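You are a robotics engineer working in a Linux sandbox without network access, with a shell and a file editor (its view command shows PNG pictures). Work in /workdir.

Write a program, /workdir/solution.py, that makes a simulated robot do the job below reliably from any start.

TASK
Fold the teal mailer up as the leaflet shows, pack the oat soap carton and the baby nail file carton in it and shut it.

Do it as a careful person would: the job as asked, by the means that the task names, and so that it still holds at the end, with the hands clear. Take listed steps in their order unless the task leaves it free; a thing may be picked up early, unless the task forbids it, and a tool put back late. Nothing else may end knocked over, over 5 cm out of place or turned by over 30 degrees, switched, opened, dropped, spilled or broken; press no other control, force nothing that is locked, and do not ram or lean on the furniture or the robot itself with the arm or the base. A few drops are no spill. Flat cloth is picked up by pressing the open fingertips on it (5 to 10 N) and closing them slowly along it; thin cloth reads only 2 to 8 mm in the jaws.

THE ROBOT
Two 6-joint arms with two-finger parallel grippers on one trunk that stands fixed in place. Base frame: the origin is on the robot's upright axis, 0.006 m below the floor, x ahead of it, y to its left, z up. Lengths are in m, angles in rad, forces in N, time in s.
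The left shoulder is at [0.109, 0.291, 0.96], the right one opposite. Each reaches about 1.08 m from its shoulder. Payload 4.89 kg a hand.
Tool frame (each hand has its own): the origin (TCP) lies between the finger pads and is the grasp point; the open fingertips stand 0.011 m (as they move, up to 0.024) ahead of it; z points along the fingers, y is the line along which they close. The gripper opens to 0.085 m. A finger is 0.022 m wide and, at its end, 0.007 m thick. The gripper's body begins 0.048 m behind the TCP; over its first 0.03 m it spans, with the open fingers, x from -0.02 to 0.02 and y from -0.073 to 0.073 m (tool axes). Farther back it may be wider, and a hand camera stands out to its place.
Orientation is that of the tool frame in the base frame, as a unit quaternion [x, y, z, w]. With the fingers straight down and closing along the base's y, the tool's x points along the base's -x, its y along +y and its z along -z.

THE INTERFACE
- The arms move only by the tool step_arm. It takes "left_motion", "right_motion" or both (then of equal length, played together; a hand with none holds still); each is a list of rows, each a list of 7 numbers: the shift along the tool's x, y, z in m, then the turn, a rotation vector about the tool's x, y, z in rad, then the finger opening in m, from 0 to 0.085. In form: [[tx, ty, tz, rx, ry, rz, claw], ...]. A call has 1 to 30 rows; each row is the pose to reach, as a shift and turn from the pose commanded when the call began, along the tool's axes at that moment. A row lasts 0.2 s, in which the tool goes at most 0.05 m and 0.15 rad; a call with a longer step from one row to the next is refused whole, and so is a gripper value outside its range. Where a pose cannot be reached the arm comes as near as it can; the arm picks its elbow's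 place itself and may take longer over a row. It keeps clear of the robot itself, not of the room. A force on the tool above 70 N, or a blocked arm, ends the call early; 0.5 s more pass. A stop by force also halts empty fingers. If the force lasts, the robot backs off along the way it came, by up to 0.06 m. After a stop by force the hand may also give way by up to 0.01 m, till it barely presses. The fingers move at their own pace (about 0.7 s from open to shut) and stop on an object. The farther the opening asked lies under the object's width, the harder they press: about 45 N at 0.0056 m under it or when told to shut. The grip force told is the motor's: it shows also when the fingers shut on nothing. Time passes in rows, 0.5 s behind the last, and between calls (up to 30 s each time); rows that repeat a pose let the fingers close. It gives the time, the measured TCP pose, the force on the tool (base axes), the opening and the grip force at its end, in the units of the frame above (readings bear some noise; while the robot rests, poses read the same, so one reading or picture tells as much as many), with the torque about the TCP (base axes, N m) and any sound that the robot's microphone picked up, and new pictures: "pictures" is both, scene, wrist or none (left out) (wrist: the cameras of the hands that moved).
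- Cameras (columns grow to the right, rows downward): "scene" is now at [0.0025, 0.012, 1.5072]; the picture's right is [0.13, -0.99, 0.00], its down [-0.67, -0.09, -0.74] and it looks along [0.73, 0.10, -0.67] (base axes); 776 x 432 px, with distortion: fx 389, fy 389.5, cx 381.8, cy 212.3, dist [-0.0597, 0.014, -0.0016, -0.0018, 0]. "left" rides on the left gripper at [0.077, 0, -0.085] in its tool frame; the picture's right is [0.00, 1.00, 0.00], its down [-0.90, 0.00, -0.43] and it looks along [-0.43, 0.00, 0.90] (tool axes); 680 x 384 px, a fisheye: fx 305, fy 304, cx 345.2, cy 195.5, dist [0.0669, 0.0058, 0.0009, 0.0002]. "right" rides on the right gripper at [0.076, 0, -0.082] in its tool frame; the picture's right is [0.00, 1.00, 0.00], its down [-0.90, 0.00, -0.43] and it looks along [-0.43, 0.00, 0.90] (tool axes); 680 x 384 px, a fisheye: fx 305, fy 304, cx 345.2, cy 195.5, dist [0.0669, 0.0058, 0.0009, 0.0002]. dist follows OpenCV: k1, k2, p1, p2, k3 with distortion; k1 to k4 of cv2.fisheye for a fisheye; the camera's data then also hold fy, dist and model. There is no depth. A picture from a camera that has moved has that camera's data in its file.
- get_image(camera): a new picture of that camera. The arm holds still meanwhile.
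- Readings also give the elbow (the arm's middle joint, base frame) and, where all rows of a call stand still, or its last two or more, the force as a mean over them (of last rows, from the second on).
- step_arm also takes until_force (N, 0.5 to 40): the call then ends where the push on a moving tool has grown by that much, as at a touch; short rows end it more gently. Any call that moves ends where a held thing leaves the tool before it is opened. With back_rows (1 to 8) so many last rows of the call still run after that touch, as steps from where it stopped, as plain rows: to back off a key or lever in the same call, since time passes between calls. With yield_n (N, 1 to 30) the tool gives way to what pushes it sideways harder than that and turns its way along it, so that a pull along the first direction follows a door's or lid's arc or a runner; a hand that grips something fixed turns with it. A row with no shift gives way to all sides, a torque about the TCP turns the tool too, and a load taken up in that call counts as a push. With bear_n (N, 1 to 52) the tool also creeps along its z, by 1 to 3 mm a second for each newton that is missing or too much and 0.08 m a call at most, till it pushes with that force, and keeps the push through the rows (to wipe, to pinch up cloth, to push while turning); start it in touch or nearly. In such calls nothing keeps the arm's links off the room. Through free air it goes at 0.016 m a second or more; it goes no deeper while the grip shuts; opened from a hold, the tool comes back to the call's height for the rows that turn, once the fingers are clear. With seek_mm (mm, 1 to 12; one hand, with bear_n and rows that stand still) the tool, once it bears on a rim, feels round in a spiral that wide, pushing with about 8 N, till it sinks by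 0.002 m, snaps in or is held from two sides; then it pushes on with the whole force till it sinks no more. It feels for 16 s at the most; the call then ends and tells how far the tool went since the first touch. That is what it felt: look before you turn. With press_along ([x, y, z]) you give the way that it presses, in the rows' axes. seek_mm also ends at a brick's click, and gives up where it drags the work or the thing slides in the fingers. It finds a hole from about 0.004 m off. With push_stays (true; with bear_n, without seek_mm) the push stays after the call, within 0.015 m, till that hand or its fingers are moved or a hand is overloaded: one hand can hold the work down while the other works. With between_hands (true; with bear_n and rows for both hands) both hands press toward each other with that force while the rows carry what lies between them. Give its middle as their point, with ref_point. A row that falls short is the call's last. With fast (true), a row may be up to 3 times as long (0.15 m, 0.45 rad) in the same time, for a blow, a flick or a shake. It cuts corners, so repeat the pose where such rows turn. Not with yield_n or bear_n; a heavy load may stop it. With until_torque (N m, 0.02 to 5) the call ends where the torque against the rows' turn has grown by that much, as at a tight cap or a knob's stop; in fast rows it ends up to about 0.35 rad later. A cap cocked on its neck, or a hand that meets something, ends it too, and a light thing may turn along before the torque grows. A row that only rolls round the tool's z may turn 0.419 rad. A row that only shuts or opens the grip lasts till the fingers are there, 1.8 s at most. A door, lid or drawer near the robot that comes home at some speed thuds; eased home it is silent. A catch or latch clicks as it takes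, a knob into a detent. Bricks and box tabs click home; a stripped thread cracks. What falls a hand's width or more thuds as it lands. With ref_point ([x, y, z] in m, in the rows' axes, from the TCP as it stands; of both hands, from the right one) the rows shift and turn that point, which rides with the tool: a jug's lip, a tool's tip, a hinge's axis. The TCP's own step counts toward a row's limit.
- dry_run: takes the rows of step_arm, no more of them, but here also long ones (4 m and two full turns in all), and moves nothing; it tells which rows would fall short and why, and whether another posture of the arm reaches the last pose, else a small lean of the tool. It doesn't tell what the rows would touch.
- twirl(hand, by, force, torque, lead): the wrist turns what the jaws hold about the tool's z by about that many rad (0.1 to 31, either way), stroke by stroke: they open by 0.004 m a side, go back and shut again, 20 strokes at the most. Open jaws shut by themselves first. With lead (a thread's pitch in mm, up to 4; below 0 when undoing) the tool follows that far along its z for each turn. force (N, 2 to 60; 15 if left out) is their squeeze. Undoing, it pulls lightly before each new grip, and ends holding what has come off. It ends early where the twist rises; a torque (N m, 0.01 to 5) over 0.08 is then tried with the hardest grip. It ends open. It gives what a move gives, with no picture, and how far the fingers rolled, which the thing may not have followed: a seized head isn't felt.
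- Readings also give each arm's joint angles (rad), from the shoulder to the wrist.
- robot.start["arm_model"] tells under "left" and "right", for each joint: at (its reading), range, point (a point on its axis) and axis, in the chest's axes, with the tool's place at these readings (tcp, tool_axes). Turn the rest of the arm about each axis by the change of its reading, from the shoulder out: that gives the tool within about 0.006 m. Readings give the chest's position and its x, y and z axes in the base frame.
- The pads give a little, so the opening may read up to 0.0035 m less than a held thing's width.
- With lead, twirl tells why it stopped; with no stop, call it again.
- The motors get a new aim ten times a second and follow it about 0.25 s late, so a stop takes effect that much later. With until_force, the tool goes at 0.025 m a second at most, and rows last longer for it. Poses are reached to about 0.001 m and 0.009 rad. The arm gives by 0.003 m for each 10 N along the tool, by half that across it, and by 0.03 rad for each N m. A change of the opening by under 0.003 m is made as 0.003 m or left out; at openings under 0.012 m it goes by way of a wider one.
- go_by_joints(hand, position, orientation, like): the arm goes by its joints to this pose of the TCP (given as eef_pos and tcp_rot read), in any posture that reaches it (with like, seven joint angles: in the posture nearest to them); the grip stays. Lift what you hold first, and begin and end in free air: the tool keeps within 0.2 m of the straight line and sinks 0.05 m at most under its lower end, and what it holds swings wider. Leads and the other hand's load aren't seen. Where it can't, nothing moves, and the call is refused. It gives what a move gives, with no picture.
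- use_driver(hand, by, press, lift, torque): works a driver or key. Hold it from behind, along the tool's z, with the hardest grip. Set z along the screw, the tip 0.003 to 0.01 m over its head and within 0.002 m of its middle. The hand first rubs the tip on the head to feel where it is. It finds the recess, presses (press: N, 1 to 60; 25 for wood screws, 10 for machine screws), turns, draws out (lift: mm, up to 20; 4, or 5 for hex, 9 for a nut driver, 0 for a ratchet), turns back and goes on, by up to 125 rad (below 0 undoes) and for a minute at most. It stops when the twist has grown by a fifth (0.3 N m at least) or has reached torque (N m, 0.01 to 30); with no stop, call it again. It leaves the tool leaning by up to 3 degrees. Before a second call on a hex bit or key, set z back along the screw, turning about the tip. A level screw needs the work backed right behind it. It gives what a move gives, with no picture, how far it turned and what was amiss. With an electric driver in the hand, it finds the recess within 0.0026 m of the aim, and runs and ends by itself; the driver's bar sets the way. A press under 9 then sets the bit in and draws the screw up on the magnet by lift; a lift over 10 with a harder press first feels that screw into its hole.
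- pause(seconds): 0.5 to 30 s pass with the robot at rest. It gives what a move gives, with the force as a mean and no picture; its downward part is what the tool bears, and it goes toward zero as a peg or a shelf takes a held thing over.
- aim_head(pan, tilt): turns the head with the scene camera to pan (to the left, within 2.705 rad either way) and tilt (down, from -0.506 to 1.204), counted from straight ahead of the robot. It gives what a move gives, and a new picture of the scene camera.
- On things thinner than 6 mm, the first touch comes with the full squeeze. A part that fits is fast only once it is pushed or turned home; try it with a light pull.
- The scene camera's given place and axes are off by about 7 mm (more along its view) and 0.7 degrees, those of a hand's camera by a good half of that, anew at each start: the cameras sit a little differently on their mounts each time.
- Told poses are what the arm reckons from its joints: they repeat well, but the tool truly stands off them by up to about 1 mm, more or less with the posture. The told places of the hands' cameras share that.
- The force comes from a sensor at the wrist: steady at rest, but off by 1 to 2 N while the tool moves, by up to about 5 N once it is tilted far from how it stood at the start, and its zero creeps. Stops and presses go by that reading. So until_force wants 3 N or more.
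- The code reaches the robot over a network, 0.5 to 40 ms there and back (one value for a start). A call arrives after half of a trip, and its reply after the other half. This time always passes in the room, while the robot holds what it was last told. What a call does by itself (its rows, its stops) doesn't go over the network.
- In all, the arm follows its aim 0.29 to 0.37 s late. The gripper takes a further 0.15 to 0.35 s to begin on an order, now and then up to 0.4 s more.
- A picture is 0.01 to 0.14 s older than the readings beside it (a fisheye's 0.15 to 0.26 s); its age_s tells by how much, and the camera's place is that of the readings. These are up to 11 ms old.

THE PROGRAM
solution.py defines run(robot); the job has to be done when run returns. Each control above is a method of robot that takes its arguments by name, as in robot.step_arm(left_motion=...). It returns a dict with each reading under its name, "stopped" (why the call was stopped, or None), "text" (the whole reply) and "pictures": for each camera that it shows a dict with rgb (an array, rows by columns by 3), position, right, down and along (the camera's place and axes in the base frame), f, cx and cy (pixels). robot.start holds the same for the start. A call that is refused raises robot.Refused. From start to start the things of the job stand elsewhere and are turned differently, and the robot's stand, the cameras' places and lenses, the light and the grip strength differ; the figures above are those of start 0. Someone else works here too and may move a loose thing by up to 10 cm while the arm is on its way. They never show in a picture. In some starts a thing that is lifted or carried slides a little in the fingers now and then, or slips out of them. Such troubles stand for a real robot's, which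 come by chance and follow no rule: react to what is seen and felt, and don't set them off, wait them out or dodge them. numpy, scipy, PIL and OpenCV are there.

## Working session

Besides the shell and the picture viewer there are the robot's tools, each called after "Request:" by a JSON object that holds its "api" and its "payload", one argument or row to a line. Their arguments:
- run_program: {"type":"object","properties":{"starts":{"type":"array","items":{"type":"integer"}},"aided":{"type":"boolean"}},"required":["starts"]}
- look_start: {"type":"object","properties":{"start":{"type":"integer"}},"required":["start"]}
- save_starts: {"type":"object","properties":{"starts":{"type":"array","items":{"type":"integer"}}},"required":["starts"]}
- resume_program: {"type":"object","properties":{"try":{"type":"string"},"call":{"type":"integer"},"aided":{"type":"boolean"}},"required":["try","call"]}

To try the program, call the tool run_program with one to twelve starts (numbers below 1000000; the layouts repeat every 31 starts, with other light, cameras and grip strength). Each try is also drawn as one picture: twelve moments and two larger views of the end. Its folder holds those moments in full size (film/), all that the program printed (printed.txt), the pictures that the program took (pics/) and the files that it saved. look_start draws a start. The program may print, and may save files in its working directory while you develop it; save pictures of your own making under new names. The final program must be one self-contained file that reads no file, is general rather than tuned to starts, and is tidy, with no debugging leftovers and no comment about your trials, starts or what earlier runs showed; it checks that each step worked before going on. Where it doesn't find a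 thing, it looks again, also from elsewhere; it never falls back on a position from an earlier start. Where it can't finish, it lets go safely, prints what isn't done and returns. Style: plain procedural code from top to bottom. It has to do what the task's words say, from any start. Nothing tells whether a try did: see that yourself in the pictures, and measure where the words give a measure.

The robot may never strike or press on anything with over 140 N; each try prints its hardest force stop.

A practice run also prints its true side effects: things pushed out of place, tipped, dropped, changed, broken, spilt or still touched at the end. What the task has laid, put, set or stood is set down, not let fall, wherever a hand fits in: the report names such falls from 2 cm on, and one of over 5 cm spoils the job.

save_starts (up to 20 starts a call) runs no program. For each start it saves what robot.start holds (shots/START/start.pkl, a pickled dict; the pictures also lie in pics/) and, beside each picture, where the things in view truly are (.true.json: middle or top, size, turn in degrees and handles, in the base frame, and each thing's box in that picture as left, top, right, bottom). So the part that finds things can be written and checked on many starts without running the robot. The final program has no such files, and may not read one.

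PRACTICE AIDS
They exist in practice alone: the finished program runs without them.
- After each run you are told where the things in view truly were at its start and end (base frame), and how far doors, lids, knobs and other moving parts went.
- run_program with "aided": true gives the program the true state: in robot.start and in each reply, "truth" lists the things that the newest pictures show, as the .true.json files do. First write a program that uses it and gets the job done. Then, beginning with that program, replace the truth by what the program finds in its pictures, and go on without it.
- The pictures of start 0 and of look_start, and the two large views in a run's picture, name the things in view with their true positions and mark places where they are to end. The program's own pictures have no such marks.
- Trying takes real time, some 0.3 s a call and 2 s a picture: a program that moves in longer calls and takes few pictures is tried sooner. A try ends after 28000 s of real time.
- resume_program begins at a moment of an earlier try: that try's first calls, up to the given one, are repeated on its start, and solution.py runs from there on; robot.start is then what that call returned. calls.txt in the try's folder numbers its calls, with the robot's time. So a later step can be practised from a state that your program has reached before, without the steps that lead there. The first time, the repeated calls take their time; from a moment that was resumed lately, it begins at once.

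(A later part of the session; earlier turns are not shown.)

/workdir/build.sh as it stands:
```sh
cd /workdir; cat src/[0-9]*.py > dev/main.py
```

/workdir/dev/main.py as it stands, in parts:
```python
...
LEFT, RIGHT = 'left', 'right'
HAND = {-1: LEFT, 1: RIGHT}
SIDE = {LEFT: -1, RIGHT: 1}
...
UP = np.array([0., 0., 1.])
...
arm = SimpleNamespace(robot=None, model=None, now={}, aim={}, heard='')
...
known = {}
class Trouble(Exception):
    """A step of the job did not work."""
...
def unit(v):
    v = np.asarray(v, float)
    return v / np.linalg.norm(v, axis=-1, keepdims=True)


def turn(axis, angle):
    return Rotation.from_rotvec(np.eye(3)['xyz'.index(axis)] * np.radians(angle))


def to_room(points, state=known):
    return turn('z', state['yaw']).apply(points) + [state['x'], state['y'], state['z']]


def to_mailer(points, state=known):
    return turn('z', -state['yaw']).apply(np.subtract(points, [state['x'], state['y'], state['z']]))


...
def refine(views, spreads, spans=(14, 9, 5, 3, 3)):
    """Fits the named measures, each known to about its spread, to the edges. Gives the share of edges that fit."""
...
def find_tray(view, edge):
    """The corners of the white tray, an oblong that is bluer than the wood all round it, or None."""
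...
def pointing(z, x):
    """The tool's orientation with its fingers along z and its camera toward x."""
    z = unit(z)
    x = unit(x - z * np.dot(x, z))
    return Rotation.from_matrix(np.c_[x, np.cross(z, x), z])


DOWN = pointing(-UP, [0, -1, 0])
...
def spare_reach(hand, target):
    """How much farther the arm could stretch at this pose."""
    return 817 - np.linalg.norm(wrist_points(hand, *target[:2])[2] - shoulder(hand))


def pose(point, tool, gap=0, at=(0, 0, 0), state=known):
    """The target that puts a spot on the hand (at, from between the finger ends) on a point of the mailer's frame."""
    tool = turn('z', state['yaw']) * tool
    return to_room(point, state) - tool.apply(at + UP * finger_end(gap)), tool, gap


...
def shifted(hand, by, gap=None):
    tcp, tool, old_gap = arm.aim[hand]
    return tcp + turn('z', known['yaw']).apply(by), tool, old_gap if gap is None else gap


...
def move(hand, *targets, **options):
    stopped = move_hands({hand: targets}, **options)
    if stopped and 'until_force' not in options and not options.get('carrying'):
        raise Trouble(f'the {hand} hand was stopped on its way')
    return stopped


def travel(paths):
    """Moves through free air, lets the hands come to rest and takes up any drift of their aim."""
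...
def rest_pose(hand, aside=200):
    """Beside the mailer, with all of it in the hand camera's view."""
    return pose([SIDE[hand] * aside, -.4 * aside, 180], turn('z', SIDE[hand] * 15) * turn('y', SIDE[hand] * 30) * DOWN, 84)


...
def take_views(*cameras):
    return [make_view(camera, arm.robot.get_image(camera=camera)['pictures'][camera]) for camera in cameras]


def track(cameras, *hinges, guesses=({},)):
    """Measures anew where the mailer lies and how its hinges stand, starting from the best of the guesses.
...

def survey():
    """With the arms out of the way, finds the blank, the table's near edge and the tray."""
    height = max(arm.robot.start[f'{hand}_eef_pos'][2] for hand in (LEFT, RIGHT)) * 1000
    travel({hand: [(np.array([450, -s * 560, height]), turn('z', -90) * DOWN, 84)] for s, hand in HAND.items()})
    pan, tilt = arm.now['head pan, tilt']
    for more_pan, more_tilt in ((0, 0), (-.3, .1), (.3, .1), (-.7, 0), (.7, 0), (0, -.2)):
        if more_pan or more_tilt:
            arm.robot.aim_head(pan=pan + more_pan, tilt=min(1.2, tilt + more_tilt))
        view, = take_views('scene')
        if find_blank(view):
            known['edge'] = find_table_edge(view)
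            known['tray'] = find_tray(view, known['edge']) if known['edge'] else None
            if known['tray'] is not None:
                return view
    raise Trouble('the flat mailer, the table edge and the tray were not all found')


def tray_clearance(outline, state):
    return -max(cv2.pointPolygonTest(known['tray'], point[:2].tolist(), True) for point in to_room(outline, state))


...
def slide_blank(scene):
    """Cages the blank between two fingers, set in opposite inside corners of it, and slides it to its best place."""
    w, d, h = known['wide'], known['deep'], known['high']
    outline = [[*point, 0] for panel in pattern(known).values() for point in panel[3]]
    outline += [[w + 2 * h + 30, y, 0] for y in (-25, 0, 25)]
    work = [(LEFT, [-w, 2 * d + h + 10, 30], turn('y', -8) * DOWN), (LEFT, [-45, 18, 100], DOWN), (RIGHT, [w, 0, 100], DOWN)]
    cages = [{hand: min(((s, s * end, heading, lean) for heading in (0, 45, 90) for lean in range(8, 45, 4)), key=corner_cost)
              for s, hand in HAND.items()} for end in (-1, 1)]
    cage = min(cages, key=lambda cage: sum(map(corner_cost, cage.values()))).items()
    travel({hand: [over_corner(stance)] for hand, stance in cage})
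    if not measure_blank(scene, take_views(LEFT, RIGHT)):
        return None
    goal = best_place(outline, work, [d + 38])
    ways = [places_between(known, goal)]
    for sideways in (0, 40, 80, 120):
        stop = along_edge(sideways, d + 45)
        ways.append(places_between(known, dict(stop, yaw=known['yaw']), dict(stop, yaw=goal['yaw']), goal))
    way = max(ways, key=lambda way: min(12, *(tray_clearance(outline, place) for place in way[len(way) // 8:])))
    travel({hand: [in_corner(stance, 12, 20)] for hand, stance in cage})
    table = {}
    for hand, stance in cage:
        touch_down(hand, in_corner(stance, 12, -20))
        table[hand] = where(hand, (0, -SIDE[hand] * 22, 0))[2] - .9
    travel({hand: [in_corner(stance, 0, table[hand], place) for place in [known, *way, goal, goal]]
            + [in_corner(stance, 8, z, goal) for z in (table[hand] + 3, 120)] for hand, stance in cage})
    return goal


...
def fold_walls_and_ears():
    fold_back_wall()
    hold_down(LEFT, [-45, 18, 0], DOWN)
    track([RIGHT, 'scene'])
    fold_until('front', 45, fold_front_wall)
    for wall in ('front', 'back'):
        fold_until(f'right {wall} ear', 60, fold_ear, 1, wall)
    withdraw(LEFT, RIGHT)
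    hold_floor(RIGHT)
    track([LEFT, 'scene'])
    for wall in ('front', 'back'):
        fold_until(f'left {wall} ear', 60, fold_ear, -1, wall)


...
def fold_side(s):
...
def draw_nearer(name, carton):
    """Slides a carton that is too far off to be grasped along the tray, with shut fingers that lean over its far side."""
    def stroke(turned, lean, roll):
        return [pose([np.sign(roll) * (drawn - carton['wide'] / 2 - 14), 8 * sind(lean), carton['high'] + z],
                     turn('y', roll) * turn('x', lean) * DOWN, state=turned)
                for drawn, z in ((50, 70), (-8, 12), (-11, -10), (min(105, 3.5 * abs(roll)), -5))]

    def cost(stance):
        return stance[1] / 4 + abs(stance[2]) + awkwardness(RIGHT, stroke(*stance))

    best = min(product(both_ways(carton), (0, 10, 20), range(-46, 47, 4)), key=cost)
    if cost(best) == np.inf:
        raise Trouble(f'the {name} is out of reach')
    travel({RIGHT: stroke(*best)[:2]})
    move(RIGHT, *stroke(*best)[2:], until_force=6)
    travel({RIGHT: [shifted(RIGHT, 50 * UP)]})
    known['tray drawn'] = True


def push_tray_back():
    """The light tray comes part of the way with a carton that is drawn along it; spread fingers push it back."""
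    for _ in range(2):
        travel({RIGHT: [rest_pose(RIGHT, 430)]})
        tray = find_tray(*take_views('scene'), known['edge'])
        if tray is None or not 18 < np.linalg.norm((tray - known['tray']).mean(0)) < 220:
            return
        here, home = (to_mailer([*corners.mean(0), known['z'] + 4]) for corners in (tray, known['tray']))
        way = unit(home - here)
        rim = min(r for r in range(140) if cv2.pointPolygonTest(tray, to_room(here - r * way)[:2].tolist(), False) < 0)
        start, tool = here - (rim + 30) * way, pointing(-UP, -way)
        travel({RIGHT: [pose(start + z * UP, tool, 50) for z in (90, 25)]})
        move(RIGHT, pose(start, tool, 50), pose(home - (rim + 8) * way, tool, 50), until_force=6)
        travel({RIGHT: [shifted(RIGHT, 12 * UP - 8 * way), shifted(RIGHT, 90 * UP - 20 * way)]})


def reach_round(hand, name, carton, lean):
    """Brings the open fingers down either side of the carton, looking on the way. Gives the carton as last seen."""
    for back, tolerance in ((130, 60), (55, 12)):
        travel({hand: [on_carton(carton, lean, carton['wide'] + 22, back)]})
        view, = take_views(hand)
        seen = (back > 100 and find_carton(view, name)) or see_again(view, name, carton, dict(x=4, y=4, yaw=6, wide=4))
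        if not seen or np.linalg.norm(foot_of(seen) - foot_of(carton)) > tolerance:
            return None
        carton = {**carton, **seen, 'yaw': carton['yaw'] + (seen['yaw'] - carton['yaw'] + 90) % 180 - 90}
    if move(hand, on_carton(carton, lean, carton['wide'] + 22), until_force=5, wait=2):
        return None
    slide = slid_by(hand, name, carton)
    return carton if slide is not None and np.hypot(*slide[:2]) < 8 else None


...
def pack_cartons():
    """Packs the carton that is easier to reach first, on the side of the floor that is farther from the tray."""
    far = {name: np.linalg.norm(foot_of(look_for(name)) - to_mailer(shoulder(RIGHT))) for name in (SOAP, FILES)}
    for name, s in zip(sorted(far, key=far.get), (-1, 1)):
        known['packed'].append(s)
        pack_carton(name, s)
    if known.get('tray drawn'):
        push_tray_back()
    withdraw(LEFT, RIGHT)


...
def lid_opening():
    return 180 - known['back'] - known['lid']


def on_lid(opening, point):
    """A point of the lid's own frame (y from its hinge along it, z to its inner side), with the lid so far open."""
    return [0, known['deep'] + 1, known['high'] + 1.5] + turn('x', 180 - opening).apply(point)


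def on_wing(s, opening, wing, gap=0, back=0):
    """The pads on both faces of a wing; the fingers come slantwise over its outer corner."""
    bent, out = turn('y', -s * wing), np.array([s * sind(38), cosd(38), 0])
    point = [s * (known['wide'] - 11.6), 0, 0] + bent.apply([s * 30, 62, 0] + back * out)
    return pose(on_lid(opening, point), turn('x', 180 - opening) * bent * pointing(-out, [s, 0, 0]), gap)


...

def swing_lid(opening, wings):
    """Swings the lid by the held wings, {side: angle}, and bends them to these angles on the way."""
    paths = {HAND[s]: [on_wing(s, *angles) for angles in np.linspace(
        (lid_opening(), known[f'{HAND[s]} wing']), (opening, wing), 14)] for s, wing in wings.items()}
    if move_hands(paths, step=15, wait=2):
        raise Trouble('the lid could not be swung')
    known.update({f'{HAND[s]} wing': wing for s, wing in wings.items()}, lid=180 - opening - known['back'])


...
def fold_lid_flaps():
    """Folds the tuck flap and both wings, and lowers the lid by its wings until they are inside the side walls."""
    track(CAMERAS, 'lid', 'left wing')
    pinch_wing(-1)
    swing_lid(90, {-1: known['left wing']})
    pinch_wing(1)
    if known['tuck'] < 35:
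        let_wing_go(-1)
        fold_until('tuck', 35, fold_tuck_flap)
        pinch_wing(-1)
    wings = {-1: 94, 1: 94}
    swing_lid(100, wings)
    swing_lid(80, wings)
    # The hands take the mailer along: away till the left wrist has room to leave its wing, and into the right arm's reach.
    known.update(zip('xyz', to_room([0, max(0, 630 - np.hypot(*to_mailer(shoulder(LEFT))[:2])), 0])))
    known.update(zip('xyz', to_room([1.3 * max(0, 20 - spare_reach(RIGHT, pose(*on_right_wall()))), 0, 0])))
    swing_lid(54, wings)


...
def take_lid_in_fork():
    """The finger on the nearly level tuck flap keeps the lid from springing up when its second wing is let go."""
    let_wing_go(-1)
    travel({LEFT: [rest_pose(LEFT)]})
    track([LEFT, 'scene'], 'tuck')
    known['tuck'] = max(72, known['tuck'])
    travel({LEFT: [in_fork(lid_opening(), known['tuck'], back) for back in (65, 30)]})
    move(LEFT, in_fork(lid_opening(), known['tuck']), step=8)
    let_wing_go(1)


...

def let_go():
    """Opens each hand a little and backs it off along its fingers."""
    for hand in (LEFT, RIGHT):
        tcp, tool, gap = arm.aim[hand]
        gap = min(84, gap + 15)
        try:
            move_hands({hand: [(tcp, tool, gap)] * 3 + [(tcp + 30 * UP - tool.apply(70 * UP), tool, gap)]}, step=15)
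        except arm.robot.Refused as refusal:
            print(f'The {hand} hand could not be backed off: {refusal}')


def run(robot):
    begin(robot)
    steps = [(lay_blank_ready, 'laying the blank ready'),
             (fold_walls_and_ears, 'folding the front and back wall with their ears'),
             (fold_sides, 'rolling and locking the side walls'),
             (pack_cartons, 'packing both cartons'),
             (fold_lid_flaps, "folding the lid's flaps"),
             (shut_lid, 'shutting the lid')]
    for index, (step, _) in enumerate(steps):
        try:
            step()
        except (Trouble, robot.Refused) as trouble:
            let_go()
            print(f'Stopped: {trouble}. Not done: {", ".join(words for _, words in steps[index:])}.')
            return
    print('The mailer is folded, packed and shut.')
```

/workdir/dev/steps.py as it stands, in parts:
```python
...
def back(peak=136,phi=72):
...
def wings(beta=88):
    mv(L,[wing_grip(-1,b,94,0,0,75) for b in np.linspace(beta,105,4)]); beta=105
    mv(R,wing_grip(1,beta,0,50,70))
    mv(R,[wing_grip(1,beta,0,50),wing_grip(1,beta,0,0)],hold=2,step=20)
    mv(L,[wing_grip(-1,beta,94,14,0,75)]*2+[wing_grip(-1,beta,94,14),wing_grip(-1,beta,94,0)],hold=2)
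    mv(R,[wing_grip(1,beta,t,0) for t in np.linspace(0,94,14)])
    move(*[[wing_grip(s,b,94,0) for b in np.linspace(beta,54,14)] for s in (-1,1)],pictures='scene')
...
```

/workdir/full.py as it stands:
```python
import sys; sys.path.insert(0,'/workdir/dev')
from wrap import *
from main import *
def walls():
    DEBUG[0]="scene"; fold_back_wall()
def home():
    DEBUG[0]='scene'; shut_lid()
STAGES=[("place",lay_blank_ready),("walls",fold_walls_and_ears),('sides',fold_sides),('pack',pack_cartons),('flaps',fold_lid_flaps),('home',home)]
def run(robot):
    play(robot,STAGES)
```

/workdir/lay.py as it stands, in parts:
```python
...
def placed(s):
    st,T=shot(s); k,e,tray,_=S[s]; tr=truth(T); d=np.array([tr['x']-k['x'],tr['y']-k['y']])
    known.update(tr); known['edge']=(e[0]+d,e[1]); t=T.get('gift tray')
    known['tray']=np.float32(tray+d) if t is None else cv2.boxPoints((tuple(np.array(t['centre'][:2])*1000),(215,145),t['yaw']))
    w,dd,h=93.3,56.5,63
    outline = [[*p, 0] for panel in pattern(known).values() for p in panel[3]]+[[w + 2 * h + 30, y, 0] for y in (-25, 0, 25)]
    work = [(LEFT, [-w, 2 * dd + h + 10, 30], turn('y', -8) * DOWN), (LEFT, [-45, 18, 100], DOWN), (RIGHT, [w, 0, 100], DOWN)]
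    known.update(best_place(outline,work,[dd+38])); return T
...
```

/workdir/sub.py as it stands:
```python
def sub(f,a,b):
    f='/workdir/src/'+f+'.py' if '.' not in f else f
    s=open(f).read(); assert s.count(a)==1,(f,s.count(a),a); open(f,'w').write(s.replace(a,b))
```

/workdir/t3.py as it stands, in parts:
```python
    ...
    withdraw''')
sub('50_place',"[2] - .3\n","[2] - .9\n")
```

```bash
cd /workdir && python3 - <<'E'
from sub import sub
# lid
sub('80_lid','''def swing_lid(opening, wings):
    """Swings the lid by the held wings, {side: angle}, and bends them to these angles on the way."""
    paths = {HAND[s]: [on_wing(s, *angles) for angles in np.linspace(
        (lid_opening(), known[f'{HAND[s]} wing']), (opening, wing), 14)] for s, wing in wings.items()}
''','''def swing_lid(opening, wings):
    """Swings the lid by the held wings, {side: angle}, and bends them to these angles on the way.

    Two hands keep the mailer lightly pressed on the table, or the cartons would creep to where the tuck flap goes."""
    paths = {HAND[s]: [on_wing(s, *angles, lower=2.5 * (len(wings) - 1)) for angles in np.linspace(
        (lid_opening(), known[f'{HAND[s]} wing']), (opening, wing), 14)] for s, wing in wings.items()}
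''')
sub('80_lid','def on_wing(s, opening, wing, gap=0, back=0):','def on_wing(s, opening, wing, gap=0, back=0, lower=0):')
sub('80_lid',"return pose(on_lid(opening, point), turn('x', 180 - opening) * bent","return pose(on_lid(opening, point) - lower * UP, turn('x', 180 - opening) * bent")
sub('80_lid','swing_lid(54, wings)','swing_lid(56, wings)')
sub('80_lid','''    travel({LEFT: [rest_pose(LEFT)]})
    return lid_opening() < 5 and''','''    travel({LEFT: [rest_pose(LEFT)]})
    # Fitted from above, the lid's rim can't be mistaken for the top of a wall.
    known['lid'] -= 5
    refine(views, dict(lid=15, x=10, y=10, yaw=5))
    return lid_opening() < 3.5 and''')
# tray
sub('50_place','''def survey():
    """With the arms out of the way, finds the blank, the table's near edge and the tray."""
    height = max(arm.robot.start[f'{hand}_eef_pos'][2] for hand in (LEFT, RIGHT)) * 1000
    travel({hand: [(np.array([450, -s * 560, height]), turn('z', -90) * DOWN, 84)] for s, hand in HAND.items()})
''','''def clear_view(*hands):
    """Takes these arms out of the head camera's view of the table."""
    height = max(arm.robot.start[f'{hand}_eef_pos'][2] for hand in (LEFT, RIGHT)) * 1000
    travel({hand: [(np.array([450, -SIDE[hand] * 560, height]), turn('z', -90) * DOWN, 84)] for hand in hands})


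def survey():
    """Finds the blank, the table's near edge and the tray."""
    clear_view(LEFT, RIGHT)
''')
sub('50_place','''def tray_clearance(outline, state):''','''def finger_room():
    """Where a finger may have to come down beside the right flap, allowing for the mailer's creep under the folding."""
    return [[known['wide'] + 2 * known['high'] + 40, y, 0] for y in (-25, 0, 25, 50)]


def tray_clearance(outline, state=known):''')
sub('50_place','''for point in panel[3]]
    outline += [[w + 2 * h + 30, y, 0] for y in (-25, 0, 25)]
''','''for point in panel[3]] + finger_room()
''')
sub('60_fold','''    track([RIGHT, 'scene'])
    fold_side(1)
''','''    track([RIGHT, 'scene'])
    known['tray touched'] = tray_clearance(finger_room()[:3]) < 10
    fold_side(1)
''')
sub('70_pack',"known['tray drawn'] = True","known['tray touched'] = True")
sub('70_pack','''    if known.get('tray drawn'):
        push_tray_back()
''','')
s=open('src/70_pack.py').read(); a=s.index('def push_tray_back'); b=s.index('def reach_round'); open('src/70_pack.py','w').write(s[:a]+s[b:])
sub('90_run','''def let_go():''','''def push_tray_back():
    """The light tray follows a finger that catches its rim, or a carton that is drawn along it; spread fingers push it back."""
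    for pushes_left in (2, 1, 0) if known['tray touched'] else ():
        clear_view(RIGHT)
        tray = find_tray(*take_views('scene'), known['edge'])
        if tray is None or not 22 < np.linalg.norm((tray - known['tray']).mean(0)) < 160:
            return
        if not pushes_left:
            raise Trouble('the tray did not slide back to its place')
        here, home = (to_mailer([*corners.mean(0), known['z'] + 4]) for corners in (tray, known['tray']))
        way = unit(home - here)
        rim = min(r for r in range(140) if cv2.pointPolygonTest(tray, to_room(here - r * way)[:2].tolist(), False) < 0)
        start, tool = here - (rim + 30) * way, pointing(-UP, -way)
        travel({RIGHT: [pose(start + z * UP, tool, 50) for z in (130, 80)]})
        move(RIGHT, pose(start, tool, 50), pose(home - (rim + 8) * way, tool, 50), until_force=6)
        travel({RIGHT: [shifted(RIGHT, 12 * UP - 8 * way), shifted(RIGHT, 110 * UP - 8 * way)]})


def let_go():''')
sub('90_run',"""(shut_lid, 'shutting the lid')]""","""(shut_lid, 'shutting the lid'),
             (push_tray_back, 'seeing that the tray is in its place')]""")
E
sh build.sh; sed -i "s/('home',home)\]/('home',home),('tray',push_tray_back)]/" full.py; cp full.py solution.py; python3 -m pyflakes dev/main.py; sed -i 's/\[\[w + 2 \* h + 30, y, 0\] for y in (-25, 0, 25)\]/finger_room()/' lay.py; python3 - <<'E'
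from lay import *
for s in (3,5,10,18,24,26,30): placed(s); print(s,round(known['y']),round(known['yaw']),round(spare_reach(RIGHT,pose([93,0,100],DOWN))))
E
```

```text
3 174 -84 84
5 305 -84 89
10 259 -80 10
18 248 -90 89
24 102 -94 207
26 155 -82 88
30 387 -84 -25
python3.13: No module named pyflakes
```

Request:
{"api": "run_program", "payload": {
  "starts": [216,227,241,222,217,233,244,243],
  "aided": true
}}

```text
start 216: the program ran to its end; ended at 679 s after 384 calls; force stops 0; side effects: none; picture: runs/083_start216/film.png
truly, at the start (base frame, m): teal mailer middle [0.729, 0.426, 0.733], turned -107.0 degrees; oat soap carton middle [0.897, 0.058, 0.746], turned 140.0 degrees; teal mailer inside top [0.733, 0.425, 0.735], turned -107.0 degrees; baby nail file carton middle [0.827, 0.117, 0.744], turned 140.0 degrees; teal mailer right front ear middle [0.612, 0.343, 0.733], turned to -0.0 degrees (shut 90.0, open 0.0); teal mailer front wall middle [0.645, 0.453, 0.733], turned to -0.0 degrees (shut 90.0, open 0.0); teal mailer right outer wall middle [0.692, 0.307, 0.733], turned to 0.0 degrees (shut 90.0, open 0.0); teal mailer left front ear middle [0.68, 0.562, 0.733], turned to -0.0 degrees (shut 90.0, open 0.0); teal mailer right wall top middle [0.681, 0.274, 0.733], turned to -0.0 degrees (shut 90.0, open 0.0); teal mailer right inner wall middle [0.671, 0.241, 0.733], turned to -0.0 degrees (shut 90.0, open 0.0); gift tray middle [0.862, 0.087, 0.736], turned 140.0 degrees; teal mailer left outer wall middle [0.766, 0.546, 0.733], turned to 0.0 degrees (shut 90.0, open 0.0); teal mailer right back ear middle [0.777, 0.291, 0.733], turned to 0.0 degrees (shut 90.0, open 0.0); teal mailer back wall middle [0.813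, 0.4, 0.733], turned to -0.0 degrees (shut 90.0, open 0.0); teal mailer left wall top middle [0.777, 0.579, 0.733], turned to -0.0 degrees (shut 90.0, open 0.0); teal mailer left inner wall middle [0.787, 0.612, 0.733], turned to -0.0 degrees (shut 90.0, open 0.0)
truly, at the end (base frame, m): teal mailer middle [0.69, 0.369, 0.733], turned -89.0 degrees; teal mailer right wall top middle [0.692, 0.279, 0.797], turned to 83.0 degrees (shut 90.0, open 0.0); teal mailer left wall top middle [0.689, 0.459, 0.797], turned to 80.6 degrees (shut 90.0, open 0.0); teal mailer right outer wall middle [0.692, 0.275, 0.765], turned to 89.7 degrees (shut 90.0, open 0.0); teal mailer left outer wall middle [0.689, 0.462, 0.765], turned to 89.6 degrees (shut 90.0, open 0.0); teal mailer right lid wing middle [0.693, 0.286, 0.771], turned to 87.9 degrees (shut 90.0, open 0.0); teal mailer right inner wall middle [0.692, 0.282, 0.766], turned to 97.3 degrees (shut 90.0, open 0.0); teal mailer left inner wall middle [0.689, 0.455, 0.766], turned to 98.7 degrees (shut 90.0, open 0.0); teal mailer lid middle [0.691, 0.369, 0.794], turned to 91.2 degrees (shut 90.0, open 0.0); teal mailer front wall middle [0.633, 0.368, 0.764], turned to 89.3 degrees (shut 90.0, open 0.0); gift tray middle [0.862, 0.087, 0.736], turned 140.0 degrees
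truly, parts that move: teal mailer right front ear turns from 90 (shut) to 0 (open) degrees: -0 at the start, -0 to 143.1 on the way, 89.5 at the end; teal mailer front wall turns from 90 (shut) to 0 (open) degrees: -0 at the start, -0 to 130.2 on the way, 89.3 at the end; teal mailer right outer wall turns from 90 (shut) to 0 (open) degrees: 0 at the start, 0 to 90.5 on the way, 89.7 at the end; teal mailer left front ear turns from 90 (shut) to 0 (open) degrees: -0 at the start, -0 to 144.9 on the way, 89.5 at the end; teal mailer right wall top turns from 90 (shut) to 0 (open) degrees: -0 at the start, -0 to 83 on the way, 83 at the end; teal mailer right inner wall turns from 90 (shut) to 0 (open) degrees: -0 at the start, -0 to 140.8 on the way, 97.3 at the end; teal mailer left outer wall turns from 90 (shut) to 0 (open) degrees: 0 at the start, 0 to 90.5 on the way, 89.6 at the end; teal mailer right back ear turns from 90 (shut) to 0 (open) degrees: 0 at the start, -0.2 to 142.8 on the way, 89.5 at the end

start 227: the program ran to its end; ended at 495 s after 303 calls; force stops 0; side effects: none; picture: runs/083_start227/film.png
truly, at the start (base frame, m): teal mailer middle [0.776, 0.308, 0.744], turned -67.0 degrees; oat soap carton middle [0.872, -0.063, 0.756], turned -90.0 degrees; teal mailer inside top [0.78, 0.31, 0.746], turned -67.0 degrees; baby nail file carton middle [0.871, -0.167, 0.755], turned -90.0 degrees; teal mailer left front ear middle [0.651, 0.379, 0.744], turned to -0.0 degrees (shut 90.0, open 0.0); teal mailer front wall middle [0.696, 0.273, 0.744], turned to -0.0 degrees (shut 90.0, open 0.0); teal mailer left outer wall middle [0.726, 0.423, 0.744], turned to 0.0 degrees (shut 90.0, open 0.0); teal mailer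 left wall top middle [0.712, 0.455, 0.744], turned to -0.0 degrees (shut 90.0, open 0.0); teal mailer left inner wall middle [0.699, 0.486, 0.744], turned to -0.0 degrees (shut 90.0, open 0.0); teal mailer left back ear middle [0.81, 0.448, 0.744], turned to 0.0 degrees (shut 90.0, open 0.0); teal mailer right front ear middle [0.742, 0.168, 0.744], turned to -0.0 degrees (shut 90.0, open 0.0); gift tray middle [0.871, -0.115, 0.747], turned -90.0 degrees; teal mailer back wall middle [0.857, 0.343, 0.744], turned to -0.0 degrees (shut 90.0, open 0.0); teal mailer right outer wall middle [0.826, 0.194, 0.744], turned to 0.0 degrees (shut 90.0, open 0.0); teal mailer right wall top middle [0.84, 0.162, 0.744], turned to -0.0 degrees (shut 90.0, open 0.0); teal mailer left lid wing middle [0.894, 0.474, 0.744], turned to 0.0 degrees (shut 90.0, open 0.0)
truly, at the end (base frame, m): teal mailer middle [0.732, 0.256, 0.744], turned -89.0 degrees; oat soap carton middle [0.872, -0.063, 0.756], turned -90.0 degrees; teal mailer inside top [0.736, 0.256, 0.746], turned -89.0 degrees; baby nail file carton middle [0.871, -0.167, 0.755], turned -90.0 degrees; teal mailer right wall top middle [0.734, 0.166, 0.808], turned to 79.7 degrees (shut 90.0, open 0.0); teal mailer left wall top middle [0.73, 0.347, 0.808], turned to 79.6 degrees (shut 90.0, open 0.0); teal mailer left lid wing middle [0.812, 0.361, 0.858], turned to 26.5 degrees (shut 90.0, open 0.0); teal mailer left outer wall middle [0.73, 0.35, 0.776], turned to 89.6 degrees (shut 90.0, open 0.0); teal mailer right outer wall middle [0.734, 0.163, 0.776], turned to 89.6 degrees (shut 90.0, open 0.0); teal mailer right inner wall middle [0.734, 0.17, 0.777], turned to 99.5 degrees (shut 90.0, open 0.0); teal mailer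 left inner wall middle [0.73, 0.343, 0.777], turned to 99.6 degrees (shut 90.0, open 0.0); teal mailer right lid wing middle [0.825, 0.153, 0.852], turned to 0.4 degrees (shut 90.0, open 0.0); teal mailer front wall middle [0.675, 0.255, 0.775], turned to 88.8 degrees (shut 90.0, open 0.0); teal mailer lid middle [0.823, 0.258, 0.851], turned to -35.3 degrees (shut 90.0, open 0.0); teal mailer back wall middle [0.789, 0.258, 0.776], turned to 88.8 degrees (shut 90.0, open 0.0); teal mailer tuck flap middle [0.872, 0.259, 0.918], turned to 0.0 degrees (shut 90.0, open 0.0)
truly, parts that move: teal mailer left front ear turns from 90 (shut) to 0 (open) degrees: -0 at the start, -0 to 143.9 on the way, 89.5 at the end; teal mailer front wall turns from 90 (shut) to 0 (open) degrees: -0 at the start, -0 to 130 on the way, 88.8 at the end; teal mailer left outer wall turns from 90 (shut) to 0 (open) degrees: 0 at the start, 0 to 90.5 on the way, 89.6 at the end; teal mailer left wall top turns from 90 (shut) to 0 (open) degrees: -0 at the start, -0.3 to 81.2 on the way, 79.6 at the end; teal mailer left inner wall turns from 90 (shut) to 0 (open) degrees: -0 at the start, -0 to 140.9 on the way, 99.6 at the end; teal mailer left back ear turns from 90 (shut) to 0 (open) degrees: 0 at the start, 0 to 144.8 on the way, 89.5 at the end; teal mailer right front ear turns from 90 (shut) to 0 (open) degrees: -0 at the start, -0 to 142.9 on the way, 89.5 at the end; teal mailer back wall turns from 90 (shut) to 0 (open) degrees: -0 at the start, -0.1 to 133 on the way, 88.8 at the end

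start 241: the program ran to its end; ended at 701 s after 381 calls; force stops 1, the hardest at 85 N; side effects: none; picture: runs/083_start241/film.png
truly, at the start (base frame, m): teal mailer middle [0.665, 0.049, 0.735], turned -56.0 degrees; oat soap carton middle [0.664, -0.276, 0.747], turned -36.0 degrees; teal mailer inside top [0.668, 0.051, 0.736], turned -56.0 degrees; baby nail file carton middle [0.74, -0.332, 0.746], turned -36.0 degrees; gift tray middle [0.702, -0.304, 0.738], turned -36.0 degrees; teal mailer left outer wall middle [0.595, 0.153, 0.735], turned to -0.0 degrees (shut 90.0, open 0.0); teal mailer left wall top middle [0.576, 0.182, 0.735], turned to -0.0 degrees (shut 90.0, open 0.0); teal mailer left front ear middle [0.529, 0.096, 0.735], turned to -0.0 degrees (shut 90.0, open 0.0); teal mailer left inner wall middle [0.557, 0.21, 0.735], turned to -0.0 degrees (shut 90.0, open 0.0); teal mailer left back ear middle [0.673, 0.193, 0.735], turned to 0.0 degrees (shut 90.0, open 0.0); teal mailer front wall middle [0.592, 0.0, 0.735], turned to -0.0 degrees (shut 90.0, open 0.0); teal mailer back wall middle [0.738, 0.098, 0.735], turned to -0.0 degrees (shut 90.0, open 0.0); teal mailer left lid wing middle [0.752, 0.234, 0.735], turned to 0.0 degrees (shut 90.0, open 0.0); teal mailer lid middle [0.81, 0.146, 0.735], turned to -0.0 degrees (shut 90.0, open 0.0); teal mailer right outer wall middle [0.734, -0.055, 0.735], turned to 0.0 degrees (shut 90.0, open 0.0); teal mailer right front ear middle [0.657, -0.095, 0.735], turned to -0.0 degrees (shut 90.0, open 0.0)
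truly, at the end (base frame, m): teal mailer middle [0.654, 0.095, 0.735], turned -96.0 degrees; teal mailer right wall top middle [0.644, 0.005, 0.798], turned to 87.5 degrees (shut 90.0, open 0.0); teal mailer left wall top middle [0.664, 0.184, 0.797], turned to 93.4 degrees (shut 90.0, open 0.0); teal mailer right outer wall middle [0.644, 0.002, 0.766], turned to 89.6 degrees (shut 90.0, open 0.0); teal mailer left outer wall middle [0.664, 0.188, 0.766], turned to 89.6 degrees (shut 90.0, open 0.0); teal mailer right lid wing middle [0.646, 0.012, 0.772], turned to 87.9 degrees (shut 90.0, open 0.0); teal mailer right inner wall middle [0.644, 0.008, 0.767], turned to 92.8 degrees (shut 90.0, open 0.0); teal mailer left inner wall middle [0.663, 0.181, 0.766], turned to 86.1 degrees (shut 90.0, open 0.0); teal mailer lid middle [0.654, 0.095, 0.795], turned to 91.4 degrees (shut 90.0, open 0.0); teal mailer front wall middle [0.597, 0.101, 0.766], turned to 89.3 degrees (shut 90.0, open 0.0); gift tray middle [0.702, -0.304, 0.738], turned -36.0 degrees
truly, parts that move: teal mailer left outer wall turns from 90 (shut) to 0 (open) degrees: -0 at the start, -0 to 90.5 on the way, 89.6 at the end; teal mailer left wall top turns from 90 (shut) to 0 (open) degrees: -0 at the start, -0.3 to 93.7 on the way, 93.4 at the end; teal mailer left front ear turns from 90 (shut) to 0 (open) degrees: -0 at the start, -0 to 144 on the way, 89.5 at the end; teal mailer left inner wall turns from 90 (shut) to 0 (open) degrees: -0 at the start, -0 to 143.5 on the way, 86.1 at the end; teal mailer left back ear turns from 90 (shut) to 0 (open) degrees: 0 at the start, 0 to 143 on the way, 89.5 at the end; teal mailer front wall turns from 90 (shut) to 0 (open) degrees: -0 at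 the start, -0 to 129.6 on the way, 89.3 at the end; teal mailer back wall turns from 90 (shut) to 0 (open) degrees: -0 at the start, -0 to 131 on the way, 91 at the end; teal mailer left lid wing turns from 90 (shut) to 0 (open) degrees: 0 at the start, 0 to 94.2 on the way, 88.9 at the end

start 222: the program ran to its end; ended at 683 s after 375 calls; force stops 1, the hardest at 82 N; side effects: none; picture: runs/083_start222/film.png
truly, at the start (base frame, m): teal mailer middle [0.609, 0.355, 0.748], turned -38.0 degrees; oat soap carton middle [0.732, 0.027, 0.761], turned -41.0 degrees; teal mailer inside top [0.611, 0.358, 0.75], turned -38.0 degrees; baby nail file carton middle [0.802, -0.034, 0.761], turned -41.0 degrees; gift tray middle [0.767, -0.004, 0.752], turned -41.0 degrees; teal mailer left inner wall middle [0.457, 0.475, 0.748], turned to -0.0 degrees (shut 90.0, open 0.0); teal mailer left wall top middle [0.484, 0.454, 0.748], turned to -0.0 degrees (shut 90.0, open 0.0); teal mailer left outer wall middle [0.511, 0.433, 0.748], turned to 0.0 degrees (shut 90.0, open 0.0); teal mailer left back ear middle [0.573, 0.494, 0.748], turned to 0.0 degrees (shut 90.0, open 0.0); teal mailer left front ear middle [0.465, 0.358, 0.748], turned to -0.0 degrees (shut 90.0, open 0.0); teal mailer left lid wing middle [0.635, 0.557, 0.748], turned to 0.0 degrees (shut 90.0, open 0.0); teal mailer right front ear middle [0.645, 0.216, 0.748], turned to -0.0 degrees (shut 90.0, open 0.0); teal mailer back wall middle [0.664, 0.424, 0.748], turned to -0.0 degrees (shut 90.0, open 0.0); teal mailer front wall middle [0.555, 0.286, 0.748], turned to -0.0 degrees (shut 90.0, open 0.0); teal mailer lid middle [0.717, 0.492, 0.748], turned to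 -0.0 degrees (shut 90.0, open 0.0); teal mailer right inner wall middle [0.761, 0.235, 0.748], turned to -0.0 degrees (shut 90.0, open 0.0)
truly, at the end (base frame, m): teal mailer middle [0.68, 0.331, 0.748], turned -85.0 degrees; teal mailer right wall top middle [0.688, 0.241, 0.812], turned to 85.9 degrees (shut 90.0, open 0.0); teal mailer left wall top middle [0.672, 0.421, 0.811], turned to 93.5 degrees (shut 90.0, open 0.0); teal mailer right outer wall middle [0.688, 0.238, 0.78], turned to 89.6 degrees (shut 90.0, open 0.0); teal mailer left outer wall middle [0.672, 0.424, 0.78], turned to 89.6 degrees (shut 90.0, open 0.0); teal mailer right lid wing middle [0.688, 0.248, 0.786], turned to 87.9 degrees (shut 90.0, open 0.0); teal mailer right inner wall middle [0.687, 0.244, 0.781], turned to 94.5 degrees (shut 90.0, open 0.0); teal mailer left inner wall middle [0.673, 0.417, 0.78], turned to 85.8 degrees (shut 90.0, open 0.0); teal mailer lid middle [0.68, 0.331, 0.809], turned to 91.2 degrees (shut 90.0, open 0.0); teal mailer front wall middle [0.623, 0.326, 0.78], turned to 89.3 degrees (shut 90.0, open 0.0); gift tray middle [0.766, -0.003, 0.752], turned -41.0 degrees
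truly, parts that move: teal mailer left inner wall turns from 90 (shut) to 0 (open) degrees: -0 at the start, -0 to 139.8 on the way, 85.8 at the end; teal mailer left wall top turns from 90 (shut) to 0 (open) degrees: -0 at the start, -0.3 to 93.8 on the way, 93.5 at the end; teal mailer left outer wall turns from 90 (shut) to 0 (open) degrees: 0 at the start, 0 to 90.5 on the way, 89.6 at the end; teal mailer left back ear turns from 90 (shut) to 0 (open) degrees: 0 at the start, -1.4 to 145.8 on the way, 89.5 at the end; teal mailer left front ear turns from 90 (shut) to 0 (open) degrees: -0 at the start, -0 to 142.9 on the way, 89.5 at the end; teal mailer left lid wing turns from 90 (shut) to 0 (open) degrees: 0 at the start, 0 to 94.7 on the way, 89 at the end; teal mailer right front ear turns from 90 (shut) to 0 (open) degrees: -0 at the start, -0 to 143.8 on the way, 89.5 at the end; teal mailer back wall turns from 90 (shut) to 0 (open) degrees: -0 at the start, -0 to 133.4 on the way, 91.1 at the end

start 217: the program ran to its end; ended at 686 s after 371 calls; force stops 0; side effects: none; picture: runs/083_start217/film.png
truly, at the start (base frame, m): teal mailer middle [0.777, 0.3, 0.748], turned -110.0 degrees; oat soap carton middle [0.978, 0.012, 0.76], turned -155.0 degrees; teal mailer inside top [0.781, 0.298, 0.749], turned -110.0 degrees; baby nail file carton middle [0.887, -0.031, 0.759], turned -155.0 degrees; teal mailer front wall middle [0.695, 0.33, 0.748], turned to -0.0 degrees (shut 90.0, open 0.0); teal mailer right front ear middle [0.656, 0.222, 0.748], turned to -0.0 degrees (shut 90.0, open 0.0); teal mailer right inner wall middle [0.71, 0.118, 0.748], turned to -0.0 degrees (shut 90.0, open 0.0); teal mailer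 left front ear middle [0.736, 0.438, 0.748], turned to -0.0 degrees (shut 90.0, open 0.0); teal mailer right wall top middle [0.722, 0.15, 0.748], turned to -0.0 degrees (shut 90.0, open 0.0); teal mailer right outer wall middle [0.734, 0.182, 0.748], turned to 0.0 degrees (shut 90.0, open 0.0)
truly, at the end (base frame, m): teal mailer middle [0.764, 0.23, 0.748], turned -93.0 degrees; teal mailer left wall top middle [0.769, 0.32, 0.811], turned to 79.3 degrees (shut 90.0, open 0.0); teal mailer left outer wall middle [0.769, 0.324, 0.779], turned to 89.7 degrees (shut 90.0, open 0.0); teal mailer left inner wall middle [0.768, 0.317, 0.781], turned to 99.9 degrees (shut 90.0, open 0.0); teal mailer lid middle [0.764, 0.23, 0.808], turned to 91.4 degrees (shut 90.0, open 0.0); teal mailer front wall middle [0.707, 0.233, 0.779], turned to 89.3 degrees (shut 90.0, open 0.0); teal mailer right wall top middle [0.759, 0.14, 0.81], turned to 92.3 degrees (shut 90.0, open 0.0); teal mailer right inner wall middle [0.759, 0.143, 0.779], turned to 88.1 degrees (shut 90.0, open 0.0); teal mailer right outer wall middle [0.759, 0.137, 0.779], turned to 89.6 degrees (shut 90.0, open 0.0)
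truly, parts that move: teal mailer front wall turns from 90 (shut) to 0 (open) degrees: -0 at the start, -0 to 126.7 on the way, 89.3 at the end; teal mailer right front ear turns from 90 (shut) to 0 (open) degrees: -0 at the start, -0 to 142 on the way, 89.5 at the end; teal mailer right inner wall turns from 90 (shut) to 0 (open) degrees: -0 at the start, -0 to 140.5 on the way, 88.1 at the end; teal mailer left front ear turns from 90 (shut) to 0 (open) degrees: -0 at the start, -0 to 145.2 on the way, 89.5 at the end; teal mailer right wall top turns from 90 (shut) to 0 (open) degrees: -0 at the start, -0 to 94.4 on the way, 92.3 at the end; teal mailer right outer wall turns from 90 (shut) to 0 (open) degrees: 0 at the start, 0 to 90.5 on the way, 89.6 at the end; teal mailer right back ear turns from 90 (shut) to 0 (open) degrees: 0 at the start, 0 to 143.2 on the way, 89.5 at the end; teal mailer left outer wall turns from 90 (shut) to 0 (open) degrees: 0 at the start, 0 to 90.5 on the way, 89.7 at the end

start 233: the program ran to its end; ended at 631 s after 354 calls; force stops 0; side effects: none; picture: runs/083_start233/film.png
truly, at the start (base frame, m): teal mailer middle [0.673, 0.286, 0.746], turned -51.0 degrees; oat soap carton middle [0.878, -0.061, 0.759], turned 145.0 degrees; teal mailer inside top [0.676, 0.288, 0.748], turned -51.0 degrees; baby nail file carton middle [0.8, -0.006, 0.758], turned 145.0 degrees; teal mailer left inner wall middle [0.55, 0.436, 0.746], turned to -0.0 degrees (shut 90.0, open 0.0); teal mailer left wall top middle [0.572, 0.41, 0.746], turned to -0.0 degrees (shut 90.0, open 0.0); teal mailer left outer wall middle [0.594, 0.383, 0.746], turned to 0.0 degrees (shut 90.0, open 0.0); teal mailer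 left back ear middle [0.668, 0.43, 0.746], turned to 0.0 degrees (shut 90.0, open 0.0); teal mailer left front ear middle [0.533, 0.32, 0.746], turned to -0.0 degrees (shut 90.0, open 0.0); teal mailer left lid wing middle [0.742, 0.478, 0.746], turned to 0.0 degrees (shut 90.0, open 0.0); teal mailer back wall middle [0.741, 0.342, 0.746], turned to -0.0 degrees (shut 90.0, open 0.0); teal mailer front wall middle [0.605, 0.23, 0.746], turned to -0.0 degrees (shut 90.0, open 0.0); teal mailer lid middle [0.808, 0.396, 0.746], turned to -0.0 degrees (shut 90.0, open 0.0); teal mailer tuck flap middle [0.872, 0.449, 0.746], turned to -0.0 degrees (shut 90.0, open 0.0); teal mailer right outer wall middle [0.752, 0.189, 0.746], turned to 0.0 degrees (shut 90.0, open 0.0); teal mailer right back ear middle [0.813, 0.252, 0.746], turned to 0.0 degrees (shut 90.0, open 0.0)
truly, at the end (base frame, m): teal mailer middle [0.675, 0.295, 0.746], turned -82.0 degrees; teal mailer right wall top middle [0.687, 0.206, 0.809], turned to 92.9 degrees (shut 90.0, open 0.0); teal mailer left wall top middle [0.663, 0.384, 0.809], turned to 93.4 degrees (shut 90.0, open 0.0); teal mailer right outer wall middle [0.688, 0.202, 0.778], turned to 89.6 degrees (shut 90.0, open 0.0); teal mailer left outer wall middle [0.662, 0.388, 0.778], turned to 89.6 degrees (shut 90.0, open 0.0); teal mailer right lid wing middle [0.687, 0.213, 0.784], turned to 87.9 degrees (shut 90.0, open 0.0); teal mailer right inner wall middle [0.687, 0.209, 0.778], turned to 87.5 degrees (shut 90.0, open 0.0); teal mailer left inner wall middle [0.663, 0.381, 0.778], turned to 85.9 degrees (shut 90.0, open 0.0); teal mailer lid middle [0.676, 0.295, 0.807], turned to 91.4 degrees (shut 90.0, open 0.0); teal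 mailer front wall middle [0.619, 0.287, 0.778], turned to 89.3 degrees (shut 90.0, open 0.0); gift tray middle [0.84, -0.034, 0.75], turned 145.0 degrees
truly, parts that move: teal mailer left inner wall turns from 90 (shut) to 0 (open) degrees: -0 at the start, -0 to 138.4 on the way, 85.9 at the end; teal mailer left wall top turns from 90 (shut) to 0 (open) degrees: -0 at the start, -0.2 to 94.7 on the way, 93.4 at the end; teal mailer left outer wall turns from 90 (shut) to 0 (open) degrees: 0 at the start, 0 to 90.5 on the way, 89.6 at the end; teal mailer left back ear turns from 90 (shut) to 0 (open) degrees: 0 at the start, 0 to 143 on the way, 89.5 at the end; teal mailer left front ear turns from 90 (shut) to 0 (open) degrees: -0 at the start, -0 to 143.6 on the way, 89.5 at the end; teal mailer left lid wing turns from 90 (shut) to 0 (open) degrees: 0 at the start, 0 to 95 on the way, 89 at the end; teal mailer back wall turns from 90 (shut) to 0 (open) degrees: -0 at the start, -0 to 131.9 on the way, 91 at the end; teal mailer front wall turns from 90 (shut) to 0 (open) degrees: -0 at the start, -0 to 128.1 on the way, 89.3 at the end

start 244: the program ran to its end; ended at 695 s after 370 calls; force stops 0; side effects: none; picture: runs/083_start244/film.png
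truly, at the start (base frame, m): teal mailer middle [0.792, 0.249, 0.749], turned -49.0 degrees; oat soap carton middle [1.019, -0.081, 0.763], turned 109.0 degrees; teal mailer inside top [0.795, 0.251, 0.751], turned -49.0 degrees; baby nail file carton middle [0.989, 0.006, 0.761], turned 109.0 degrees; teal mailer left inner wall middle [0.664, 0.395, 0.749], turned to -0.0 degrees (shut 90.0, open 0.0); teal mailer left wall top middle [0.687, 0.369, 0.749], turned to -0.0 degrees (shut 90.0, open 0.0); teal mailer left outer wall middle [0.71, 0.343, 0.749], turned to 0.0 degrees (shut 90.0, open 0.0); teal mailer left front ear middle [0.651, 0.278, 0.749], turned to -0.0 degrees (shut 90.0, open 0.0); teal mailer left back ear middle [0.781, 0.392, 0.749], turned to 0.0 degrees (shut 90.0, open 0.0); teal mailer front wall middle [0.726, 0.191, 0.749], turned to -0.0 degrees (shut 90.0, open 0.0); teal mailer left lid wing middle [0.854, 0.443, 0.749], turned to 0.0 degrees (shut 90.0, open 0.0); teal mailer back wall middle [0.858, 0.307, 0.749], turned to -0.0 degrees (shut 90.0, open 0.0); teal mailer lid middle [0.923, 0.364, 0.749], turned to -0.0 degrees (shut 90.0, open 0.0)
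truly, at the end (base frame, m): teal mailer middle [0.76, 0.175, 0.749], turned -75.0 degrees; teal mailer right wall top middle [0.784, 0.088, 0.813], turned to 82.4 degrees (shut 90.0, open 0.0); teal mailer left wall top middle [0.736, 0.262, 0.812], turned to 91.6 degrees (shut 90.0, open 0.0); teal mailer right outer wall middle [0.785, 0.085, 0.781], turned to 89.7 degrees (shut 90.0, open 0.0); teal mailer left outer wall middle [0.735, 0.265, 0.781], turned to 89.6 degrees (shut 90.0, open 0.0); teal mailer right inner wall middle [0.783, 0.091, 0.782], turned to 97.9 degrees (shut 90.0, open 0.0); teal mailer left inner wall middle [0.737, 0.259, 0.781], turned to 88.1 degrees (shut 90.0, open 0.0); teal mailer lid middle [0.76, 0.175, 0.81], turned to 91.2 degrees (shut 90.0, open 0.0); teal mailer front wall middle [0.705, 0.16, 0.78], turned to 89.2 degrees (shut 90.0, open 0.0); gift tray middle [1.004, -0.038, 0.752], turned 109.0 degrees
truly, parts that move: teal mailer left inner wall turns from 90 (shut) to 0 (open) degrees: -0 at the start, -0 to 143 on the way, 88.1 at the end; teal mailer left wall top turns from 90 (shut) to 0 (open) degrees: -0 at the start, -0.2 to 95 on the way, 91.6 at the end; teal mailer left outer wall turns from 90 (shut) to 0 (open) degrees: 0 at the start, 0 to 90.5 on the way, 89.6 at the end; teal mailer left front ear turns from 90 (shut) to 0 (open) degrees: -0 at the start, -0 to 144.6 on the way, 89.5 at the end; teal mailer left back ear turns from 90 (shut) to 0 (open) degrees: 0 at the start, 0 to 144.9 on the way, 89.5 at the end; teal mailer front wall turns from 90 (shut) to 0 (open) degrees: -0 at the start, -0 to 132.4 on the way, 89.2 at the end; teal mailer left lid wing turns from 90 (shut) to 0 (open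) degrees: 0 at the start, 0 to 95.1 on the way, 88.6 at the end; teal mailer back wall turns from 90 (shut) to 0 (open) degrees: -0 at the start, -0.1 to 133.5 on the way, 91.2 at the end

start 243: the program ran to its end; ended at 682 s after 360 calls; force stops 0; side effects: none; picture: runs/083_start243/film.png
truly, at the start (base frame, m): teal mailer middle [0.789, 0.115, 0.733], turned -43.0 degrees; oat soap carton middle [0.848, -0.158, 0.746], turned -69.0 degrees; teal mailer inside top [0.792, 0.118, 0.734], turned -43.0 degrees; baby nail file carton middle [0.885, -0.253, 0.744], turned -69.0 degrees; teal mailer left inner wall middle [0.647, 0.247, 0.733], turned to -0.0 degrees (shut 90.0, open 0.0); teal mailer left wall top middle [0.672, 0.223, 0.733], turned to -0.0 degrees (shut 90.0, open 0.0); teal mailer left outer wall middle [0.698, 0.2, 0.733], turned to 0.0 degrees (shut 90.0, open 0.0); teal mailer left front ear middle [0.646, 0.129, 0.733], turned to -0.0 degrees (shut 90.0, open 0.0); teal mailer left back ear middle [0.764, 0.256, 0.733], turned to 0.0 degrees (shut 90.0, open 0.0); gift tray middle [0.866, -0.206, 0.736], turned -69.0 degrees; teal mailer left lid wing middle [0.831, 0.315, 0.733], turned to 0.0 degrees (shut 90.0, open 0.0); teal mailer front wall middle [0.73, 0.05, 0.733], turned to -0.0 degrees (shut 90.0, open 0.0); teal mailer back wall middle [0.849, 0.18, 0.733], turned to -0.0 degrees (shut 90.0, open 0.0); teal mailer right front ear middle [0.815, -0.027, 0.733], turned to -0.0 degrees (shut 90.0, open 0.0); teal mailer lid middle [0.908, 0.243, 0.733], turned to -0.0 degrees (shut 90.0, open 0.0)
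truly, at the end (base frame, m): teal mailer middle [0.736, 0.165, 0.733], turned -83.0 degrees; teal mailer right wall top middle [0.747, 0.076, 0.796], turned to 82.8 degrees (shut 90.0, open 0.0); teal mailer left wall top middle [0.725, 0.255, 0.796], turned to 93.4 degrees (shut 90.0, open 0.0); teal mailer right outer wall middle [0.747, 0.072, 0.764], turned to 89.7 degrees (shut 90.0, open 0.0); teal mailer right lid wing middle [0.747, 0.083, 0.77], turned to 87.9 degrees (shut 90.0, open 0.0); teal mailer left outer wall middle [0.725, 0.258, 0.764], turned to 89.6 degrees (shut 90.0, open 0.0); teal mailer right inner wall middle [0.747, 0.079, 0.766], turned to 97.5 degrees (shut 90.0, open 0.0); teal mailer left inner wall middle [0.725, 0.251, 0.764], turned to 86.0 degrees (shut 90.0, open 0.0); teal mailer lid middle [0.736, 0.165, 0.793], turned to 91.3 degrees (shut 90.0, open 0.0); teal mailer front wall middle [0.68, 0.158, 0.764], turned to 89.3 degrees (shut 90.0, open 0.0); gift tray middle [0.866, -0.206, 0.736], turned -69.0 degrees
truly, parts that move: teal mailer left inner wall turns from 90 (shut) to 0 (open) degrees: -0 at the start, -0 to 139.7 on the way, 86 at the end; teal mailer left wall top turns from 90 (shut) to 0 (open) degrees: -0 at the start, -0.2 to 95 on the way, 93.4 at the end; teal mailer left outer wall turns from 90 (shut) to 0 (open) degrees: 0 at the start, 0 to 90.5 on the way, 89.6 at the end; teal mailer left front ear turns from 90 (shut) to 0 (open) degrees: -0 at the start, -0 to 142.9 on the way, 89.5 at the end; teal mailer left back ear turns from 90 (shut) to 0 (open) degrees: 0 at the start, 0 to 142.6 on the way, 89.5 at the end; teal mailer left lid wing turns from 90 (shut) to 0 (open) degrees: 0 at the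 start, 0 to 94.6 on the way, 89 at the end; teal mailer front wall turns from 90 (shut) to 0 (open) degrees: -0 at the start, -0 to 129.1 on the way, 89.3 at the end; teal mailer back wall turns from 90 (shut) to 0 (open) degrees: -0 at the start, -0 to 132.2 on the way, 91.1 at the end
```

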